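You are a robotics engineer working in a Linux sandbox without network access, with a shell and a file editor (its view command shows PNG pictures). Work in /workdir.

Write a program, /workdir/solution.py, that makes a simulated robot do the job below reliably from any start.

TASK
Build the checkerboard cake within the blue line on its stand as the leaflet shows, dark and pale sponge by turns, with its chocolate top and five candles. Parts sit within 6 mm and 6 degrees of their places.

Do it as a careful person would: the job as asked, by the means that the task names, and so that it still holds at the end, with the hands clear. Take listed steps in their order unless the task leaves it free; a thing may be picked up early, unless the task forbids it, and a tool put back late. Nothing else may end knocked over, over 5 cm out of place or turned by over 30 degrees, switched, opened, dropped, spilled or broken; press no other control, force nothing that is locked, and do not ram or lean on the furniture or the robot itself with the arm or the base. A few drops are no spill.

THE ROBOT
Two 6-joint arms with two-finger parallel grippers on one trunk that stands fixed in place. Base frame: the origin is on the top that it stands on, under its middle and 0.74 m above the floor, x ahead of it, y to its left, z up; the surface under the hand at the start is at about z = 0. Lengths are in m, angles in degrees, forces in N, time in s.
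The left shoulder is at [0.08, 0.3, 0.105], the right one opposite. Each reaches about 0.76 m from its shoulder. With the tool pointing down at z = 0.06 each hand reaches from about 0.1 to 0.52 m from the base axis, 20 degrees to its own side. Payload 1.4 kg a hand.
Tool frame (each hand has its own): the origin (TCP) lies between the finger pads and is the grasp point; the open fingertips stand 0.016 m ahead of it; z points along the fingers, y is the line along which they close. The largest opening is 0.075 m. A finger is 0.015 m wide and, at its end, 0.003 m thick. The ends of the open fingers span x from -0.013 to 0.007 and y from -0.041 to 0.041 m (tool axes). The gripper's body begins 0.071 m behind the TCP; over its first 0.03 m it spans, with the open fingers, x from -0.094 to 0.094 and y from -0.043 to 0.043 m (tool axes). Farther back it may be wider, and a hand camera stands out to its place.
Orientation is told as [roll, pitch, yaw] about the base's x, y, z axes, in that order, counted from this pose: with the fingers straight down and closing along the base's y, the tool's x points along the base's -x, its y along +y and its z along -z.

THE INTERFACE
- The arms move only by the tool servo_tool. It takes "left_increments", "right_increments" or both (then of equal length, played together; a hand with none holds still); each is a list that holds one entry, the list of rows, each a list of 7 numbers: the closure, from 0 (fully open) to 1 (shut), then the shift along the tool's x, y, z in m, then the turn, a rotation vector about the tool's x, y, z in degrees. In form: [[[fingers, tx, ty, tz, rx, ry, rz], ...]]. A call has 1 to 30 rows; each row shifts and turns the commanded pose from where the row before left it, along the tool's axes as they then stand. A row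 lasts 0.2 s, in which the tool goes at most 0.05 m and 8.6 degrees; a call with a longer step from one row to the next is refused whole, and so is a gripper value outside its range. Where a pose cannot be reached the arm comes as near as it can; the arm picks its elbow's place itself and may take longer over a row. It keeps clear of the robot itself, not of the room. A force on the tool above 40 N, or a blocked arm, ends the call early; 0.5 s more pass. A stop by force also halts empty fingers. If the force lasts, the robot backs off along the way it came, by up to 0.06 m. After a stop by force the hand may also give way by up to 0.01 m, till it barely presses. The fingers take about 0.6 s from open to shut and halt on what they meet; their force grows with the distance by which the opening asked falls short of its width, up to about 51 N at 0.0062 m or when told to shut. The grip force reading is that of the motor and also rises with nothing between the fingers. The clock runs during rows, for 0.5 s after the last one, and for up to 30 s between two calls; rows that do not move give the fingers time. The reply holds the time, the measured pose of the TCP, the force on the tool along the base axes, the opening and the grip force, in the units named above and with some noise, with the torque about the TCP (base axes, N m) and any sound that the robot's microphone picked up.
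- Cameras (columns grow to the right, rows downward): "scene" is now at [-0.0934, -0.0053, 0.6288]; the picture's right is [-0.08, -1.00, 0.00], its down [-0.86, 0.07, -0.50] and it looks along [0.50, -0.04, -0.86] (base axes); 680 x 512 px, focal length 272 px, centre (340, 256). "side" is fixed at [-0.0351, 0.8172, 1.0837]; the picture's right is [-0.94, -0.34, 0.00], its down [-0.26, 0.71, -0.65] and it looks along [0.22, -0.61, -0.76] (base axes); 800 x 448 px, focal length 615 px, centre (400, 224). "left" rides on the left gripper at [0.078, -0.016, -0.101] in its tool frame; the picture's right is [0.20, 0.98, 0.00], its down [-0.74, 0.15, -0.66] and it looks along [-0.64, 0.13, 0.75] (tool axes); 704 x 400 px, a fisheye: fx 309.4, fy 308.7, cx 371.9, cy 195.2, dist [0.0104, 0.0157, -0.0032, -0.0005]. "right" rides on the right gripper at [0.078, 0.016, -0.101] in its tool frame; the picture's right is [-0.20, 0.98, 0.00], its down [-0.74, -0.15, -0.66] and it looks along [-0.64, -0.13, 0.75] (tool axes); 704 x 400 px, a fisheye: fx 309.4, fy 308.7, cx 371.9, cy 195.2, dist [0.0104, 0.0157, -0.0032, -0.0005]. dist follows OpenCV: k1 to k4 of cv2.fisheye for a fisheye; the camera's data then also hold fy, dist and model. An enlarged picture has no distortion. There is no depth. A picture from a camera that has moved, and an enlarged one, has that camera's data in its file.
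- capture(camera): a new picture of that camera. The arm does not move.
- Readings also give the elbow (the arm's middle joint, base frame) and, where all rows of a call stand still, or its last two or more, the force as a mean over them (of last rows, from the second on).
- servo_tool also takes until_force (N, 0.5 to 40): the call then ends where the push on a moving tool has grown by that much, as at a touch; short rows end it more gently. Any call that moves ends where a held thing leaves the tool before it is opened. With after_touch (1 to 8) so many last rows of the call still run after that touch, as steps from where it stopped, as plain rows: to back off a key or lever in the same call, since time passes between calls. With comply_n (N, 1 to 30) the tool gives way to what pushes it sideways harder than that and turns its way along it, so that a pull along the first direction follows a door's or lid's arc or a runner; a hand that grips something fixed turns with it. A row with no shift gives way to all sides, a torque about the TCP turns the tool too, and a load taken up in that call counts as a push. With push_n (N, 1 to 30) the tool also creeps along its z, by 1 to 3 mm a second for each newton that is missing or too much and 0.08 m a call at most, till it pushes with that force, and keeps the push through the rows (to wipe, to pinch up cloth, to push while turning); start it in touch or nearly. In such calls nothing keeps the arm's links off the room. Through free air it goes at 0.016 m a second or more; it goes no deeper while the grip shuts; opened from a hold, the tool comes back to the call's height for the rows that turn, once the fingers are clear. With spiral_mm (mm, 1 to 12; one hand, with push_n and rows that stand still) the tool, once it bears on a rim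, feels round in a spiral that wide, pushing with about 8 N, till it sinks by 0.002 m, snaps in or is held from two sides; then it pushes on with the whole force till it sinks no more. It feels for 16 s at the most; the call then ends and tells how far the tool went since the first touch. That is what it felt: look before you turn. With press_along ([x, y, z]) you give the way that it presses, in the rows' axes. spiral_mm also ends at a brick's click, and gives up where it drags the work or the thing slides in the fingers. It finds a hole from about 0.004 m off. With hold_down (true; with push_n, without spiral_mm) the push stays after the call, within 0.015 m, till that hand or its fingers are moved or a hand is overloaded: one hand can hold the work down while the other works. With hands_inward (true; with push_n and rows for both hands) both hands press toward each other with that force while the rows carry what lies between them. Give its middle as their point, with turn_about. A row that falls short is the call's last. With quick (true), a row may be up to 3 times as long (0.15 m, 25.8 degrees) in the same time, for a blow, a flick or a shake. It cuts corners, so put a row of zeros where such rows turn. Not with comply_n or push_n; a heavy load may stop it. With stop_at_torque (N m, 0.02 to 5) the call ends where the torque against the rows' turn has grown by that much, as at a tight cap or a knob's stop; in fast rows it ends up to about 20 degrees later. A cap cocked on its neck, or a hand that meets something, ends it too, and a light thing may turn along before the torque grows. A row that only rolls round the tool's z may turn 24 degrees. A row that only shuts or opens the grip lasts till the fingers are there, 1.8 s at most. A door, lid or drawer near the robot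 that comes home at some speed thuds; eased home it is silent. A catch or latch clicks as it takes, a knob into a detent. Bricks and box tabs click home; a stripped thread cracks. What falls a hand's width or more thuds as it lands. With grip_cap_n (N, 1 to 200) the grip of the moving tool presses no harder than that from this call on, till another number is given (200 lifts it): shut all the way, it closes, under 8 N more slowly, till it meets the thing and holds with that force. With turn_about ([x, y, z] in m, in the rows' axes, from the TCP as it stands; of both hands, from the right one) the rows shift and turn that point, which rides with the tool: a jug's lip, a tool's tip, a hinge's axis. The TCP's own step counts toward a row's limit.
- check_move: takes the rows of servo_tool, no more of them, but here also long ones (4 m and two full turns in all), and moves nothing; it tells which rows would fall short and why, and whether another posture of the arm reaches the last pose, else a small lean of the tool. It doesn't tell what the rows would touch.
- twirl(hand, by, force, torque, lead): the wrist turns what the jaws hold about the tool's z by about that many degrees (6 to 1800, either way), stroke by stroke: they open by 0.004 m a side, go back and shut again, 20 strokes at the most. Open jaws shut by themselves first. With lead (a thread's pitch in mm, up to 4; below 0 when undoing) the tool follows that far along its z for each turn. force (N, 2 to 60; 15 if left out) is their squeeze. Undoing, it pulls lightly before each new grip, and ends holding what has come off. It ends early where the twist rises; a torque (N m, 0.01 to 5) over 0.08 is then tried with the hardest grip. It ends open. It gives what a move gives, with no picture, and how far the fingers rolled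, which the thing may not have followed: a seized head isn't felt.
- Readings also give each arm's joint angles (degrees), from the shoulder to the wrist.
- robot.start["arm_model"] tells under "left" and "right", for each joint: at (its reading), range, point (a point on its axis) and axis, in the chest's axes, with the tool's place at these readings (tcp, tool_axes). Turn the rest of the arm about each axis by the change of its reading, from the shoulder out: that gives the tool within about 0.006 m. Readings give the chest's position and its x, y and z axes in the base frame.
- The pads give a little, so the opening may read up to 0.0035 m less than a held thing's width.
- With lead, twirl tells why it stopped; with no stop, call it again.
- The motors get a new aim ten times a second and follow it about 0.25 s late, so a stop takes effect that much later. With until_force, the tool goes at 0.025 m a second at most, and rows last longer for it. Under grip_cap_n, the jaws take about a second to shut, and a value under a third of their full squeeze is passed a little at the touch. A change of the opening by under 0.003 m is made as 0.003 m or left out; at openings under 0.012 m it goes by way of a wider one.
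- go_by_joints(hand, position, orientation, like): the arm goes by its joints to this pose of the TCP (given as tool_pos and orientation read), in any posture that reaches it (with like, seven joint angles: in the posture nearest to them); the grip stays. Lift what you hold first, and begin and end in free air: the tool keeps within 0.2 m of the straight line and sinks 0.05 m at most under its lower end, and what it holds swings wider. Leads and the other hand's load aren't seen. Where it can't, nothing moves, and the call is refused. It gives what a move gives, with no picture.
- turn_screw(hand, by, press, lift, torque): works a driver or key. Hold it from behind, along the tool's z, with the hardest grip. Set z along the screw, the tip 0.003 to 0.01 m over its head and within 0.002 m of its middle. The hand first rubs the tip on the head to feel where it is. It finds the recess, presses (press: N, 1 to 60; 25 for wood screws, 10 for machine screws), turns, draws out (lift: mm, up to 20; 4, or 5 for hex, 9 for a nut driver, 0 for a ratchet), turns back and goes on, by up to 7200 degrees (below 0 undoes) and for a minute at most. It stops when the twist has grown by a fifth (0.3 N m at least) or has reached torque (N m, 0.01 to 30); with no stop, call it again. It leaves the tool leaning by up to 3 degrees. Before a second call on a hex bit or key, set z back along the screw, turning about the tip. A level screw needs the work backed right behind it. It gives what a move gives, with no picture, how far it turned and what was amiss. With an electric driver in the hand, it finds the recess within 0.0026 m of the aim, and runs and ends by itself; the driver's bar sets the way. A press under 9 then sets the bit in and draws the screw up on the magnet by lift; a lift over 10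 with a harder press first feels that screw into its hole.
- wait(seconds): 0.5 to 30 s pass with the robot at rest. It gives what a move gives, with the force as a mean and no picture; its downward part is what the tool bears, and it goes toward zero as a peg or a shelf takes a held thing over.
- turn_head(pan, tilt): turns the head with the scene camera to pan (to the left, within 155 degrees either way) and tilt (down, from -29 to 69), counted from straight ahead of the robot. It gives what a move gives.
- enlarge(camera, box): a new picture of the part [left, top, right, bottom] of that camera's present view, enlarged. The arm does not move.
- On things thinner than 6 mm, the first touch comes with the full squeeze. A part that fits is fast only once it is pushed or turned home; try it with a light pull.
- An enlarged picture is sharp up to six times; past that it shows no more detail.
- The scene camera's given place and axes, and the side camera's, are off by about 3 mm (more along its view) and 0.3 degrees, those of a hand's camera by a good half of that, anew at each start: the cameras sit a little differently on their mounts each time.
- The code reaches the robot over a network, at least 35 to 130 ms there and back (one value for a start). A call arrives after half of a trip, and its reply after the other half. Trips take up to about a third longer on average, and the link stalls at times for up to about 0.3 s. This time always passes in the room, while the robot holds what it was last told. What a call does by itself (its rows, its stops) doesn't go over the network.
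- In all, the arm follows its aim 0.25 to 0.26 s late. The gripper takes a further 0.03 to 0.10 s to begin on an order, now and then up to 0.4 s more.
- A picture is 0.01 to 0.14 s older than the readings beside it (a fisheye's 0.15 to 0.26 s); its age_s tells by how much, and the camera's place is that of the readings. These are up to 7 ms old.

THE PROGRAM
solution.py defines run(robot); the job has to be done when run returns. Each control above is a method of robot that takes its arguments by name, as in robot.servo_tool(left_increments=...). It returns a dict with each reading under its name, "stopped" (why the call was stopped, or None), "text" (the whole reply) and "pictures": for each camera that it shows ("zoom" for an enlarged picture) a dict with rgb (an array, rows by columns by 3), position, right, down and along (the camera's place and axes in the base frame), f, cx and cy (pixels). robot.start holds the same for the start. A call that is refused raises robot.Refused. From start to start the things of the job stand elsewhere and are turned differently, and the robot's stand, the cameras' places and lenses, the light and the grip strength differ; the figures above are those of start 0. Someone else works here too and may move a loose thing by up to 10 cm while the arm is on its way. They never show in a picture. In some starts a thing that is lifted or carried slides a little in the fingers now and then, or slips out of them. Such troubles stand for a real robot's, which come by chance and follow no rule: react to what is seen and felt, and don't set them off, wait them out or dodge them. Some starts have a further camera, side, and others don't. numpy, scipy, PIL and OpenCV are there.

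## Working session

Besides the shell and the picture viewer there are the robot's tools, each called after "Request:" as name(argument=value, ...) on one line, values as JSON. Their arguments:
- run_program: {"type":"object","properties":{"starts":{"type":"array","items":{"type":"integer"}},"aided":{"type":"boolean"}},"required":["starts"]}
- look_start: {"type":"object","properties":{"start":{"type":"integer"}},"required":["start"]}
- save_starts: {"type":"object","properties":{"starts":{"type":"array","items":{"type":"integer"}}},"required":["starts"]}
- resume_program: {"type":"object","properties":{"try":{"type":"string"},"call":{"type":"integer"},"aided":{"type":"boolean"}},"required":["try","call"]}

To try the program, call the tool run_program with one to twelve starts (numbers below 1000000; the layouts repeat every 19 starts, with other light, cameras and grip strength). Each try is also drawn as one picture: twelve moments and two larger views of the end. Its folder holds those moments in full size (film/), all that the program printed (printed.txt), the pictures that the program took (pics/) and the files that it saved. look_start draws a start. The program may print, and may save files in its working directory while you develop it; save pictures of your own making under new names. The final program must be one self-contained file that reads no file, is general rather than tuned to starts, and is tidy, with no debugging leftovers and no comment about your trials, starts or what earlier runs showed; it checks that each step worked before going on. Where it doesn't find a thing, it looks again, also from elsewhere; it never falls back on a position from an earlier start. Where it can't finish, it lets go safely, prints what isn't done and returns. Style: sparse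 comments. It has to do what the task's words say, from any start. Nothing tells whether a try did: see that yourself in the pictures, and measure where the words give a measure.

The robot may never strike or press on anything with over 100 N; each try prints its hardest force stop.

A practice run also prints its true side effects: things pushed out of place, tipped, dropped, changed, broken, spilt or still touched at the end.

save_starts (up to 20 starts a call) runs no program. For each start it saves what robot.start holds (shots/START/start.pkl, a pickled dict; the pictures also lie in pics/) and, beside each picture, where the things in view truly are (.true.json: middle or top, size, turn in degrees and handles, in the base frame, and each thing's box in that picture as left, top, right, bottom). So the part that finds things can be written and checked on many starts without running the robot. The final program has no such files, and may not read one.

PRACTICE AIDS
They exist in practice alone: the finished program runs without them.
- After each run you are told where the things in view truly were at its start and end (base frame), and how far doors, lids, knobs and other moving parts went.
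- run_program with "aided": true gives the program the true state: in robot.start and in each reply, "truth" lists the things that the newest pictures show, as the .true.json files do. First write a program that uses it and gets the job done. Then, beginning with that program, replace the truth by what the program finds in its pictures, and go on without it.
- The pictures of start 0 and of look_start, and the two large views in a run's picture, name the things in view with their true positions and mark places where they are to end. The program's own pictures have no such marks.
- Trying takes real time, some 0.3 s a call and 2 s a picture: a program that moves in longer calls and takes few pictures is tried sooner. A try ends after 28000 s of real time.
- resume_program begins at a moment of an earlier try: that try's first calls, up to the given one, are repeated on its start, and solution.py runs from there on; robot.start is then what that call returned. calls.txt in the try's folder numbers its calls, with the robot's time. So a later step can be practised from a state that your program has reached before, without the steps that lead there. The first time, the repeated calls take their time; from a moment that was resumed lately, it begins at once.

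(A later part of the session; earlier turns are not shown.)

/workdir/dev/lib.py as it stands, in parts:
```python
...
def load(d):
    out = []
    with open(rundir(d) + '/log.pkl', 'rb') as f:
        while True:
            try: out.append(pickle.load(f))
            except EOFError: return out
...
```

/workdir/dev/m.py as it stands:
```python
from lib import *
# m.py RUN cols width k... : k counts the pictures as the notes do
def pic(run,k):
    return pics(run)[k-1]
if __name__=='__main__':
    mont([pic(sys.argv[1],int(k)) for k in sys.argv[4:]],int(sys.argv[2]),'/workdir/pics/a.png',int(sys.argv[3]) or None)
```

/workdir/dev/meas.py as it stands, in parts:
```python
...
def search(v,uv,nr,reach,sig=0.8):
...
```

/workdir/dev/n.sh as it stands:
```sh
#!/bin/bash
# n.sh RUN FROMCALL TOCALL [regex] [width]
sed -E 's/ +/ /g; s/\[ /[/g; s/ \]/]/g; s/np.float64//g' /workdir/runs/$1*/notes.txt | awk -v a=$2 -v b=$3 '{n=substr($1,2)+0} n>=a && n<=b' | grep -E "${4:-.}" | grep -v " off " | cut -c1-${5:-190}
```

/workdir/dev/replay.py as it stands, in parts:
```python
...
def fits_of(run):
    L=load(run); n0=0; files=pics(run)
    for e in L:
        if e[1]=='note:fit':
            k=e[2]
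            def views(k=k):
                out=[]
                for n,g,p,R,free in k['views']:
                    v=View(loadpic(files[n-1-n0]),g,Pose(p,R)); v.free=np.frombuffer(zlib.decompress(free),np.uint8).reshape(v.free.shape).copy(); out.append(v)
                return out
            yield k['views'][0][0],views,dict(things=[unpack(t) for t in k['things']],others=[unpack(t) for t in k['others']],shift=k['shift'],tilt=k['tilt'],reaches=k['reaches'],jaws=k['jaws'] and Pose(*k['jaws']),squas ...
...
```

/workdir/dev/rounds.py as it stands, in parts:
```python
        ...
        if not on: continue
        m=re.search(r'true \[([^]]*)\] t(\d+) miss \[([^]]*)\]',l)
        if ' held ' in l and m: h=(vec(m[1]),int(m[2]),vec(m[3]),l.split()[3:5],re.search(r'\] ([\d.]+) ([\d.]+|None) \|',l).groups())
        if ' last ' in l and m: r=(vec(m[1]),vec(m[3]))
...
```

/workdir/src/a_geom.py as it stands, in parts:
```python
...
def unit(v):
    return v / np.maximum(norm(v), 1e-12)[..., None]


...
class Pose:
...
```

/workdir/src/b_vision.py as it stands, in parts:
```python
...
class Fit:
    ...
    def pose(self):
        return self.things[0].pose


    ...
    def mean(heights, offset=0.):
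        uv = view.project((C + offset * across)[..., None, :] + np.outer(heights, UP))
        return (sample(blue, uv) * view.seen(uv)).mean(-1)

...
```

View /workdir/pics/a.png

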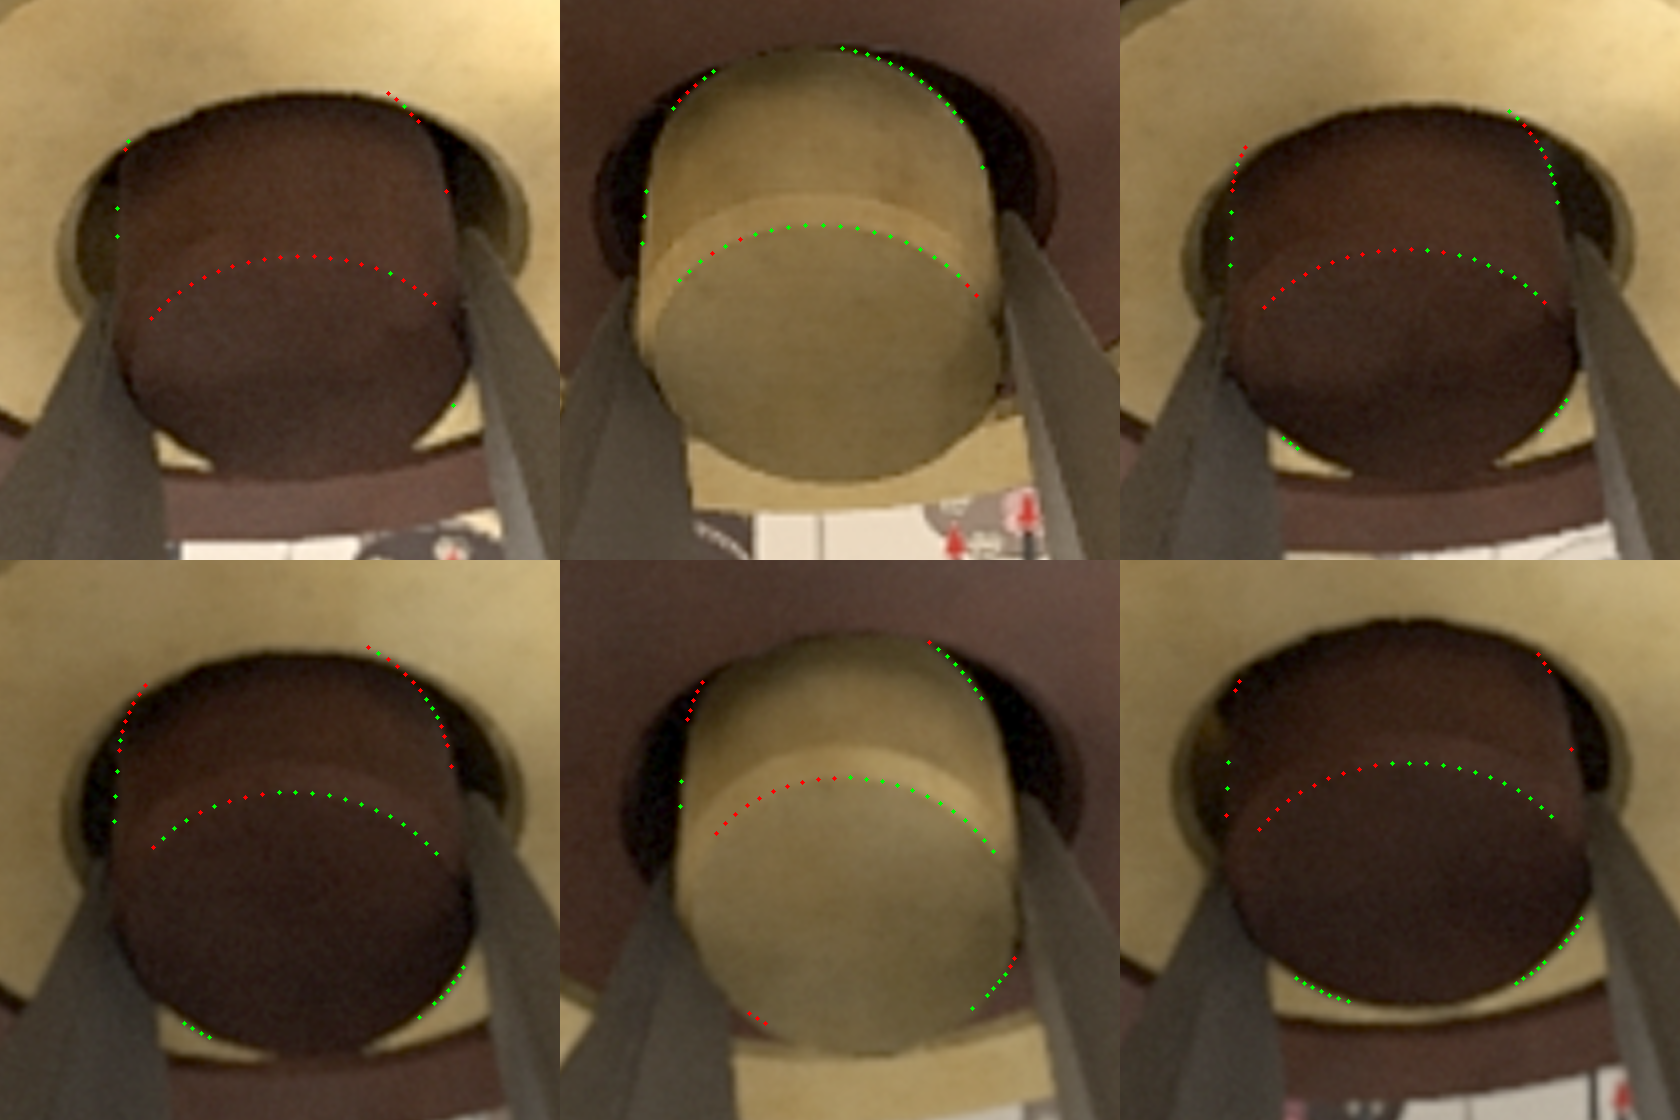

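```bash
cd /workdir; for d in runs/026* runs/01[5-9]*; do echo "== $d"; awk '/PLAN/{sub(/.*PLAN /,""); k=$1" "$2" "$3} /gripped/{print k, $4, $5}' $d/notes.txt | sed -E 's/(dark|pale|right|left) //g; s/ring //' | sort | awk '{k=$1; a[k]=a[k]" "$(NF-1)"/"$NF} END{for(k in a) print k, a[k]}'; done 2>/dev/null; cat dev/x_grip.py; grep -l -i broken runs/*/* 2>/dev/null | head -20
```

```text
== runs/026_start0
small  29.1/0.0 30.4/0.0 31.4/0.0
round  33.6/6.2 33.6/6.7 36.5/6.4 38.1/4.2 38.4/3.9 38.7/4.1
large  19.5/5.8 19.5/6.6 19.8/6.5 20.2/6.6 20.5/5.1
candle  7.4/6.2 7.0/11.6 7.0/11.8 7.4/5.2 7.0/10.7
top  33.0/2.3
== runs/026_start14
small  27.6/0.1 28.6/0.0
round  37.9/6.3 38.4/5.3
large  19.9/7.1 20.2/8.1
== runs/026_start3
small  31.5/0.1
round  34.0/6.2 37.7/6.0 37.7/6.2 39.5/3.9 40.3/3.2
large  19.8/5.4
== runs/026_start8
small  27.4/0.0 27.4/0.1 28.5/0.1
round  35.3/5.8 36.5/7.3 36.9/7.2 37.6/5.7 38.4/4.9 38.4/5.2
large  20.1/6.3 20.1/6.8 20.5/6.0 21.3/4.6
top  34.6/2.7
== runs/015_start0
19.8  19.8/4.6
== runs/015_start10
20.4  20.4/4.8
== runs/015_start22
20.4  20.4/4.0
== runs/015_start5
21.0  21.0/3.3
== runs/016_start0
19.8  19.8/4.2 19.8/7.2
20.5  20.5/2.6 20.5/3.0
19.2  19.2/5.6
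20.8  20.8/2.5
18.9  18.9/7.5 18.9/7.5
19.5  19.5/7.6
== runs/016_start10
22.1  22.1/2.0
19.7  19.7/6.5 19.7/7.6
20.2  20.2/4.6 20.2/6.4
21.1  21.1/3.9 21.1/4.5
21.4  21.4/2.8
20.9  20.9/3.3
== runs/016_start5
20.2  20.2/4.3 20.2/6.5 20.2/8.3
20.4  20.4/2.7 20.4/3.5 20.4/3.7
21.0  21.0/2.2
20.7  20.7/2.9
19.6  19.6/6.0
== runs/017_start10
small  31.7/0.0
round  38.6/4.6
large  19.7/5.1 19.7/5.1
== runs/017_start15
small  30.8/0.0 31.5/0.1
round  37.5/5.9 38.4/5.6 39.1/4.0
large  20.0/5.9 20.7/4.6 20.7/8.0
== runs/018_start10
small  31.2/0.0
large  19.4/7.1
== runs/018_start15
small  29.9/0.1 30.4/0.0
round  37.7/4.9
large  19.8/5.0 20.0/5.1
== runs/019_start15
small  30.1/0.1
round  36.3/6.6 37.7/5.7
large  20.2/7.6
top  32.2/6.9
def run(robot):
    robot = Log(robot)
    b = Baker(robot)
    b.find_stand(); b.survey()
    arm = b.arms[0]; b.use(arm)
    def st(tag, t):
        r = true_of(t)[0]
        note('>', tag, 'w', arm.width * 1e3, 'F', robot.last.get('right_grip_force'), 'tcp', arm.pose.p * 1e3, 'true', np.array(r['centre']) * 1e3, 't', r['tilt'], 'yaw', r['yaw'], r['size'])
    def trial(t, grip, spin, w0, close, w1):
        arm.closure = 1 - w0 / OPEN
        b.travel(arm, arm.solve((t.pose.spun(spin) * grip).shifted(.04 * UP), -2))
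        v = arm.look(); f = detect(v, t.kind, t.tone, t.pose.p, .03, [t.pose.p[2]], b.others(t), 1)
        if f: t.pose = f[0].pose; note('  found', f[0].quality, f[0].count, miss(t))
        else: note('  lost')
        g = t.pose.spun(spin) * grip
        arm.settle(g); st('down', t)
        close(); st('shut', t)
        arm.play([arm.aim] * 3); st('wait', t)
        arm.move(g.shifted(.06 * UP), .008); st('up', t)
        arm.play(arm.steps([arm.aim + [6, 0, 0, 0, 0, 0], arm.aim + [-6, 0, 0, 0, 0, 0], arm.aim], .02)); 
        arm.settle(g.shifted(.06 * UP)); st('swayed', t); arm.look()
        arm.move(g, .008); st('back', t)
        arm.fingers(w1, 200); arm.move(g.shifted(.04 * UP)); st('open', t)
    near = lambda kind: min((t for t in b.loose if t.kind == kind and t.pose.p[0] > .26), key=lambda t: norm(t.pose.p - arm.foot))
    t = near('small'); az = heading(t.pose.p - arm.foot)
    for w in (.036, .039, .042):
        note('INSIDE', w)
        trial(t, Pose([0, 0, .010], attitude(0, 15)) * Pose(-PAD), az, .018, lambda: arm.fingers(w), .02)
    note('WALL small')
    trial(t, Pose([0, -.036, .0195], attitude(0, 15)) * Pose(-PAD), az, .042, lambda: arm.fingers(0, 6), .04)
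    t = near('round'); az = heading(t.pose.p - arm.foot)
    for F in (4, 6):
        note('ROUND', F)
        trial(t, Pose([0, 0, .0195], attitude(0, 15)) * Pose(-PAD), az, .066, lambda: arm.fingers(0, F), .066)
    t = near('large'); az = heading(t.pose.p - arm.foot)
    for F in (5, 6, 7, 10, 20):
        note('LARGE', F)
        trial(t, Pose([0, -.0603, .008], attitude(0, 10)) * Pose(-PAD), az - 30, .044, lambda: arm.fingers(0, F), .044)
    arm.look()
```

```bash
cd /workdir; dev/n.sh 026_start0 30 54 "held|error|down|eased|seat|slid |cake" 170; echo; dev/n.sh 026_start0 130 140 "held|slid|TROU|grip" 170; echo;  dev/n.sh 026_start0 240 250 "held|slid|TROU|grip" 170; echo; dev/n.sh 026_start0 815 848 . 150; echo; dev/n.sh 026_start8 603 625 . 170
```

```text
c41 p21 held 0.98 125.0 [-4.2 2.6 1.8] [1.2 0.2] [0.4 0.3 0.3] 19.5 0.83 | true [454. 293. 48.] t1 miss [-0.1 2.2 1.3]
c41 p21 slid [-4.1 1.8 2.4]
c43 p22 held 0.87 106.5 [-1.2 0.9 1.3] [1.3 -0.1] [0.4 0.3 0.4] 19.5 0.84 | true [415. -65. 78.] t2 miss [-0.1 0.5 4.]
c43 p22 cake 0.9 38.56 [-0.5 -2.4 4.2] [0. 0.4] [0.2 0.3 0.8] | true [417. -70. 34.] t0 miss [-2.4 -0.8 4.2]
c43 p22 error [-0.1 6. 3.8] 1.4 
c48 p23 held 0.83 102.0 [-0.2 -0.1 0.2] [-0.4 0.8] [0.4 0.3 0.4] 19.5 0.84 | true [414. -71. 73.] t2 miss [0.5 1.2 3.9]
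c48 p23 cake 0.98 47.0 [0.3 0.6 0.3] [0.2 0.5] [0.2 0.1 0.4] | true [417. -70. 34.] t0 miss [-2.2 -0.2 4.5]
c48 p23 error [-0.4 0.1 -1.6] 0.73 
c49 p23 eased [-0.1 -0.6 0.4] [-0. 0.2 -0.5 0.3 -0.1 -0.1]
c50 p24 held 0.76 92.44 [0.1 0.1 -0.2] [-0.2 0.9] [0.4 0.3 0.4] 19.5 0.84 | true [414. -72. 69.] t2 miss [0.9 1.1 3.2]
c50 p24 cake 1.0 51.0 [1. 0.4 -0.3] [0.3 0.5] [0.2 0.1 0.4] | true [417. -70. 34.] t0 miss [-1.2 0.2 4.3]
c50 p24 down [-1. -1.5 2.] 0.58 -1.0 
c54 p25 cake 0.87 61.95 [-1.6 -1.2 -1.8] [0.2 0.4] [0.3 0.2 1.1] | true [417. -70. 34.] t0 miss [-2.8 -1.1 2.5]
c54 p25 seat 0.96 161.79 [-3.7 -2.1 0.6] 0.45 [100.] | true [414. -72. 67.] t0 miss [-3.3 -0.8 3.1]

c135 p53 gripped 19.5 6.6
c137 p54 slid? 0.98 122.0 [((0.98), 122), ((0.98), 125), ((0.12), 14), ((0.08), 7), ((0.08), 5), ((0.13), 4)]
c137 p54 held 0.98 125.0 [-2.3 1.7 4.1] [1. -1.4] [0.5 0.2 0.4] 18.6 0.82 | true [291. 292. 50.] t1 miss [-0.5 1.9 0.5]
c137 p54 slid [-2.6 1.8 5.1]
c137 p54 TROUBLE the pale large ring cannot be put in its place as it is held
c139 p55 slid? 0.86 109.0 [((0.87), 110), ((0.33), 42), ((0.11), 13), ((0.09), 9), ((0.13), 7), ((0.14), 5)]
c139 p55 held 0.87 110.0 [-2. 0.7 1.9] [0.1 0.3] [0.5 0.3 0.4] 18.6 0.83 | true [284. 289. 55.] t0 miss [1.4 3.4 -1.5]

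c245 p91 gripped 19.8 6.5
c247 p92 slid? 0.88 112.92 [((0.83), 106), ((0.43), 55), ((0.11), 13), ((0.08), 7), ((0.1), 6), ((0.15), 8)]
c247 p92 held 0.88 112.92 [-3.9 3. 2.9] [1.3 1.1] [0.5 0.2 0.3] 18.9 0.82 | true [452. 126. 48.] t1 miss [1.5 2.3 0.8]
c247 p92 slid [-3.2 2.8 4.3]
c247 p92 TROUBLE the dark large ring cannot be put in its place as it is held
c249 p93 held 0.85 109.0 [-1. -0. 1.1] [-0. -0.5] [0.5 0.2 0.3] 18.9 0.83 | true [445. 126. 54.] t2 miss [2.8 0.7 0.1]

c815 p303 eased [0.1 0.6 -0.5] [0.1 0.3 -0.3 0.2 -0.1 0.]
c817 p305 held 0.87 120.3 [-0.1 -0. -0.2] [0. -0.] [0.2 0.4 0.5] 7.0 None | true [374. -100. 174.] t1 miss [-3.9 1.6 1.9]
c817 p305 cake 0.62 193.69 [0.2 -0.1 0.1] [0.4 -0.1] [0.2 0.2 0.2] | true [417. -70. 34.] t0 miss [-2.7 1.6 -0.3]
c817 p305 last 0.7 139.53 [0. 0. 0.] rel [2.4 2.2 78.] -1.72 [0.1 0.1 0.] | true [417. -70. 144.] t0 miss [0.5 3.6 -0.3]
c817 p305 hole 0.94 17.85 [-0.3 -0. 0.]
c817 p305 down [-0.4 0. -0.4] 0.42 3.0 | true rel [2.6 0.8 2.5]
c821 p306 cake 0.6 135.2 [0.5 -1. -0.9] [0.5 0.1] [0.5 0.4 0.4] | true [417. -70. 34.] t0 miss [-2.3 0.5 -1.2]
c821 p306 last 0.79 130.53 [0. -0. -0.] rel [2.5 2.2 78.] -1.86 [0.2 0.1 0.] | true [417. -70. 144.] t0 miss [1.2 2.9 -1.2]
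c821 p306 seat 0.67 82.23 [-0.1 0.1 -0.] 0.28 [] | true [373. -101. 172.] t0 miss [0.1 3.2 -1.6]
c824 p307 stand 0.67 261.86 [419. -68.5 49.6]
c826 p308 review 0.72 77.48 [1.5 -2.8 2.] 0.27
c826 p308 review 0.66 79.47 [1.4 -3.9 1.1] 2.14
c826 p308 review 0.81 96.09 [0.6 -2.5 1.2] 0.83
c826 p308 review 0.15 16.73 [-0.2 0.2 -0.2] 1.38
c826 p308 review 0.84 99.44 [0.4 -2.6 1.] 0.71
c826 p308 seat 0.23 25.15 [-0. 0. -0.1] 1.12 [] | true [375. -37. 172.] t0 miss [-0.3 4.6 -0.9]
c828 p309 survey 0 1 1000
c830 p310 survey 1 1 1000
c832 p311 survey 2 1 1000
c835 p312 survey 3 0 54.78
c838 p313 survey 4 0 54.78
c841 p314 survey 5 0 54.78
c844 p315 survey 6 0 54.78
c846 p315 candle [547. -575.9 19.] 0.0 | true [433. -122. 172.] t0 miss [114. -453.9 -118.]
c846 p315 [3013s cpu 103] PLAN candle right 2.17 lean 32.0 None
c848 p316 locate candle 0.0 0.0 [0. 0. 0.] [0. 0.] [3. 3. 3.] | true [433. -122. 172.] t0 miss [114. -453.9 -118.]
c848 p316 TROUBLE the candle is not where it was

c604 p212 locate dark top 0.79 161.96 [0.4 -0.2 -0.2] [1.2 0.1] [0.1 0.1 0.1] | true [439. -521. 25.] t0 miss [3.8 -1.5 2.8]
c606 p212 gripped 34.6 2.7
c608 p213 held 0.92 142.08 [0.6 -1.6 -0.7] [2.4 -0.7] [0.2 0.3 0.3] 34.2 0.89 | true [439. -519. 45.] t1 miss [0.3 -3. 4.4]
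c608 p213 slid [1.1 -1.1 0.5]
c611 p214 slid? 0.83 118.36 [((0.83), 118), ((0.25), 34), ((0.83), 118), ((0.31), 36), ((0.36), 51), ((0.16), 15), ((0.26), 33)]
c611 p214 held 0.83 118.44 [2.5 -0.1 8.4] [2.4 1.3] [0.3 0.3 0.4] 34.2 0.89 | true [406. -199. 152.] t1 miss [2.9 0. 3.2]
c611 p214 cake 0.73 26.86 [1. 2.9 -0.4] [0.5 -0.2] [1.2 2.4 2.5] | true [415. -191. 34.] t0 miss [-0.1 4. -0.3]
c611 p214 error [-7.4 -11.9 4.4] 2.45 
c616 p215 slid? 0.83 103.9 [((0.82), 103), ((0.83), 102), ((0.83), 103), ((0.44), 49), ((0.33), 43), ((0.27), 29), ((0.27), 33)]
c616 p215 held 0.83 103.9 [1.9 -0. 4.9] [1.9 0.5] [0.4 0.4 0.5] 34.2 0.89 | true [411. -188. 144.] t0 miss [3.2 -0.5 2.4]
c616 p215 cake 0.67 33.49 [0.2 -0.8 0.6] [0.3 -0.1] [0.6 0.3 0.3] | true [415. -191. 34.] t0 miss [0.2 3.3 0.3]
c616 p215 error [-1.8 -0.7 -4.9] 2.4 
c617 p215 TEXT stopped in row 5 (right hand): the held thing left the tool; the commanded pose is now the measured one []
c617 p215 TROUBLE the right arm was stopped: stopped in row 5 (right hand): the held thing left the tool; the commanded pose is now the measured one
c622 p216 stand 0.65 226.32 [416.5 -189.5 54.6]
c624 p217 review dark large ring 0.61
c624 p217 review pale small ring 0.0
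c624 p217 seat 0.0 0.0 [-0. -0. -0.] 0.0 [60.6 0.] | true [416. -189. 119.] t0 miss [2.5 -0.6 0.]
```

```bash
cd /workdir/dev; cat > bias.py <<'EOF'
from replay import *
import re
np.set_printoptions(precision=1,suppress=True,floatmode='fixed')
def vec(s): return np.array([float(x) for x in s.split()])
for pat in sys.argv[2:]:
  for d in sorted(glob.glob(f'/workdir/runs/{pat}*')):
    run=d.split('/')[-1]; J={}
    for e in load(run):
        if e[1]=='note:fit' and e[2]['jaws'] and e[2]['things'][0][0]==sys.argv[1]: J[e[2]['views'][-1][0]]=(Pose(*e[2]['jaws']),Pose(*e[2]['things'][0][2:]),e[2]['views'][0][2])
    on=False; B=[]
    for l in list(open(d+'/notes.txt')):
        if 'PLAN' in l: on=sys.argv[1] in l; name=re.sub(r'.*PLAN ','',l).strip()[:22]; B=[]
        if not on: continue
        m=re.search(r'true \[([^]]*)\] t(\d+) miss \[([^]]*)\]',l); n=int(l.split()[1][1:]) if l[0]=='c' and l.split()[1][0]=='p' else 0
        if ' held ' in l and m: h=(vec(m[1]),vec(m[3]),re.search(r'\] ([\d.]+) ([\d.]+|None) \|',l).groups())
        if ' cake ' in l and m:
            c=(vec(m[1]),vec(m[3]),l.split()[4])
            if n in J: B.append(h[1]-c[1]); jaws,pose,eye=J[n]; cn=c[2]; last=h[0]-c[0]
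        if ' seat ' in l and m and B:
            b=np.mean(B[1:],0); ray=unit(pose.p-eye); side=unit((pose.p-jaws.p)*[1,1,0]); est=vec(re.search(r'\[([^]]*)\]',l)[1])
            print(run[:11],name,'n',cn[:4],h[2],'bias',b,'ray %.1f'%(b@ray),'outward %.1f'%(b@side),'fwd %.1f'%(b@unit(-jaws.R[:,0]*[1,1,0])),'| held',last[:2],'final',(vec(m[1])-c[0])[:2],'seat',est[:2]); B=[]
EOF
python3 bias.py large 026 017 018 019; python3 bias.py top 026 020
```

```text
026_start0 dark large ring left 1 n 51.0 ('19.5', '0.84') bias [ 2.4  1.1 -0.8] ray 1.2 outward -1.7 fwd 1.7 | held [-3.0 -2.0] final [-3.0 -2.0] seat [-3.7 -2.1]
026_start0 pale large ring left 0 n 46.1 ('20.2', '0.82') bias [-1.0  0.9  1.3] ray -1.8 outward -0.5 fwd -1.3 | held [ 1.0 -2.0] final [ 0.0 -2.0] seat [-0.6 -1.2]
026_start0 dark large ring right  n 32.9 ('19.8', '0.83') bias [-1.2  0.0 -0.2] ray -0.6 outward 0.5 fwd -1.1 | held [2.0 0.0] final [2.0 0.0] seat [1.1 0.2]
026_start14 dark large ring right  n 40.0 ('19.7', '0.82') bias [-1.6  0.3  0.2] ray -1.1 outward 0.2 fwd -1.6 | held [1.0 0.0] final [1.0 1.0] seat [0.3 0.5]
026_start14 pale large ring right  n 37.9 ('19.7', '0.82') bias [-0.7  0.5  0.4] ray -0.6 outward 0.5 fwd -0.7 | held [ 0.0 -1.0] final [ 0.0 -1.0] seat [ 0.0 -0.7]
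026_start3 dark large ring left 1 n 66.0 ('18.7', '0.82') bias [-0.1  0.9  1.0] ray -0.9 outward 0.3 fwd -0.8 | held [ 0.0 -1.0] final [ 0.0 -1.0] seat [-0.7 -0.6]
026_start8 dark large ring right  n 60.0 ('20.1', '0.83') bias [ 0.3 -1.1 -0.2] ray 0.6 outward 1.1 fwd -0.2 | held [-1.0  0.0] final [-1.0  0.0] seat [-0.5 -0.5]
026_start8 pale large ring right  n 38.4 ('19.8', '0.84') bias [-0.4 -0.3  0.5] ray -0.7 outward -0.3 fwd -0.5 | held [0.0 0.0] final [0.0 0.0] seat [ 0.3 -0.2]
026_start8 dark large ring right  n 118. ('20.5', '0.83') bias [ 1.7 -0.8  1.0] ray 0.8 outward 1.5 fwd 1.2 | held [1.0 1.0] final [1.0 1.0] seat [0.8 0.2]
017_start10 dark large ring left 1 n 55.0 ('19.4', '0.84') bias [0.8 0.6 0.1] ray 0.4 outward 0.8 fwd 0.5 | held [-1.0  0.0] final [-1.0  0.0] seat [-0.9 -0.3]
017_start15 dark large ring right  n 63.0 ('18.9', '0.82') bias [ 0.2 -0.2 -0.4] ray 0.4 outward 0.2 fwd 0.1 | held [-1.0  0.0] final [-1.0  0.0] seat [-1.5  0.1]
017_start15 pale large ring right  n 29.4 ('19.8', '0.83') bias [-1.3  1.0  0.9] ray -1.4 outward 0.6 fwd -1.5 | held [ 2.0 -1.0] final [ 2.0 -1.0] seat [ 1.7 -1.1]
018_start10 dark large ring left 1 n 57.0 ('19.2', '0.83') bias [1.0 1.3 0.0] ray -0.1 outward -1.5 fwd 0.4 | held [ 0.0 -1.0] final [ 0.0 -1.0] seat [-0.4 -0.7]
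018_start15 dark large ring right  n 60.9 ('19.8', '0.83') bias [ 0.9 -0.3 -0.9] ray 1.2 outward 0.6 fwd 0.8 | held [-2.0  0.0] final [-2.0  0.0] seat [-2.3 -0.5]
018_start15 pale large ring right  n 102. ('18.6', '0.82') bias [-0.7  0.4  0.7] ray -1.1 outward -0.6 fwd -0.6 | held [1.0 1.0] final [1.0 1.0] seat [0.3 1.1]
019_start15 dark large ring right  n 47.7 ('20.0', '0.82') bias [0.0 0.1 0.5] ray -0.2 outward 0.1 fwd 0.0 | held [1.0 0.0] final [1.0 1.0] seat [1.2 0.7]
026_start0 dark top right 0.65 le n 48.8 ('33.3', '0.87') bias [-0.1  1.0  2.3] ray -0.9 outward 0.6 fwd 0.8 | held [1.0 0.0] final [1.0 0.0] seat [1.7 1.9]
026_start8 dark top right 0.25 le n 33.4 ('34.2', '0.89') bias [ 3.0 -3.8  2.1] ray -0.7 outward 0.6 fwd 0.3 | held [-4.0  3.0] final [1.0 2.0] seat [-0.0 -0.0]
020_start15 dark top right 0.88 le n 44.0 ('33.1', '0.86') bias [ 1.6 -2.5  2.1] ray -1.1 outward 0.6 fwd -0.1 | held [-1.0  3.0] final [-1.0  3.0] seat [0.5 2.9]
```

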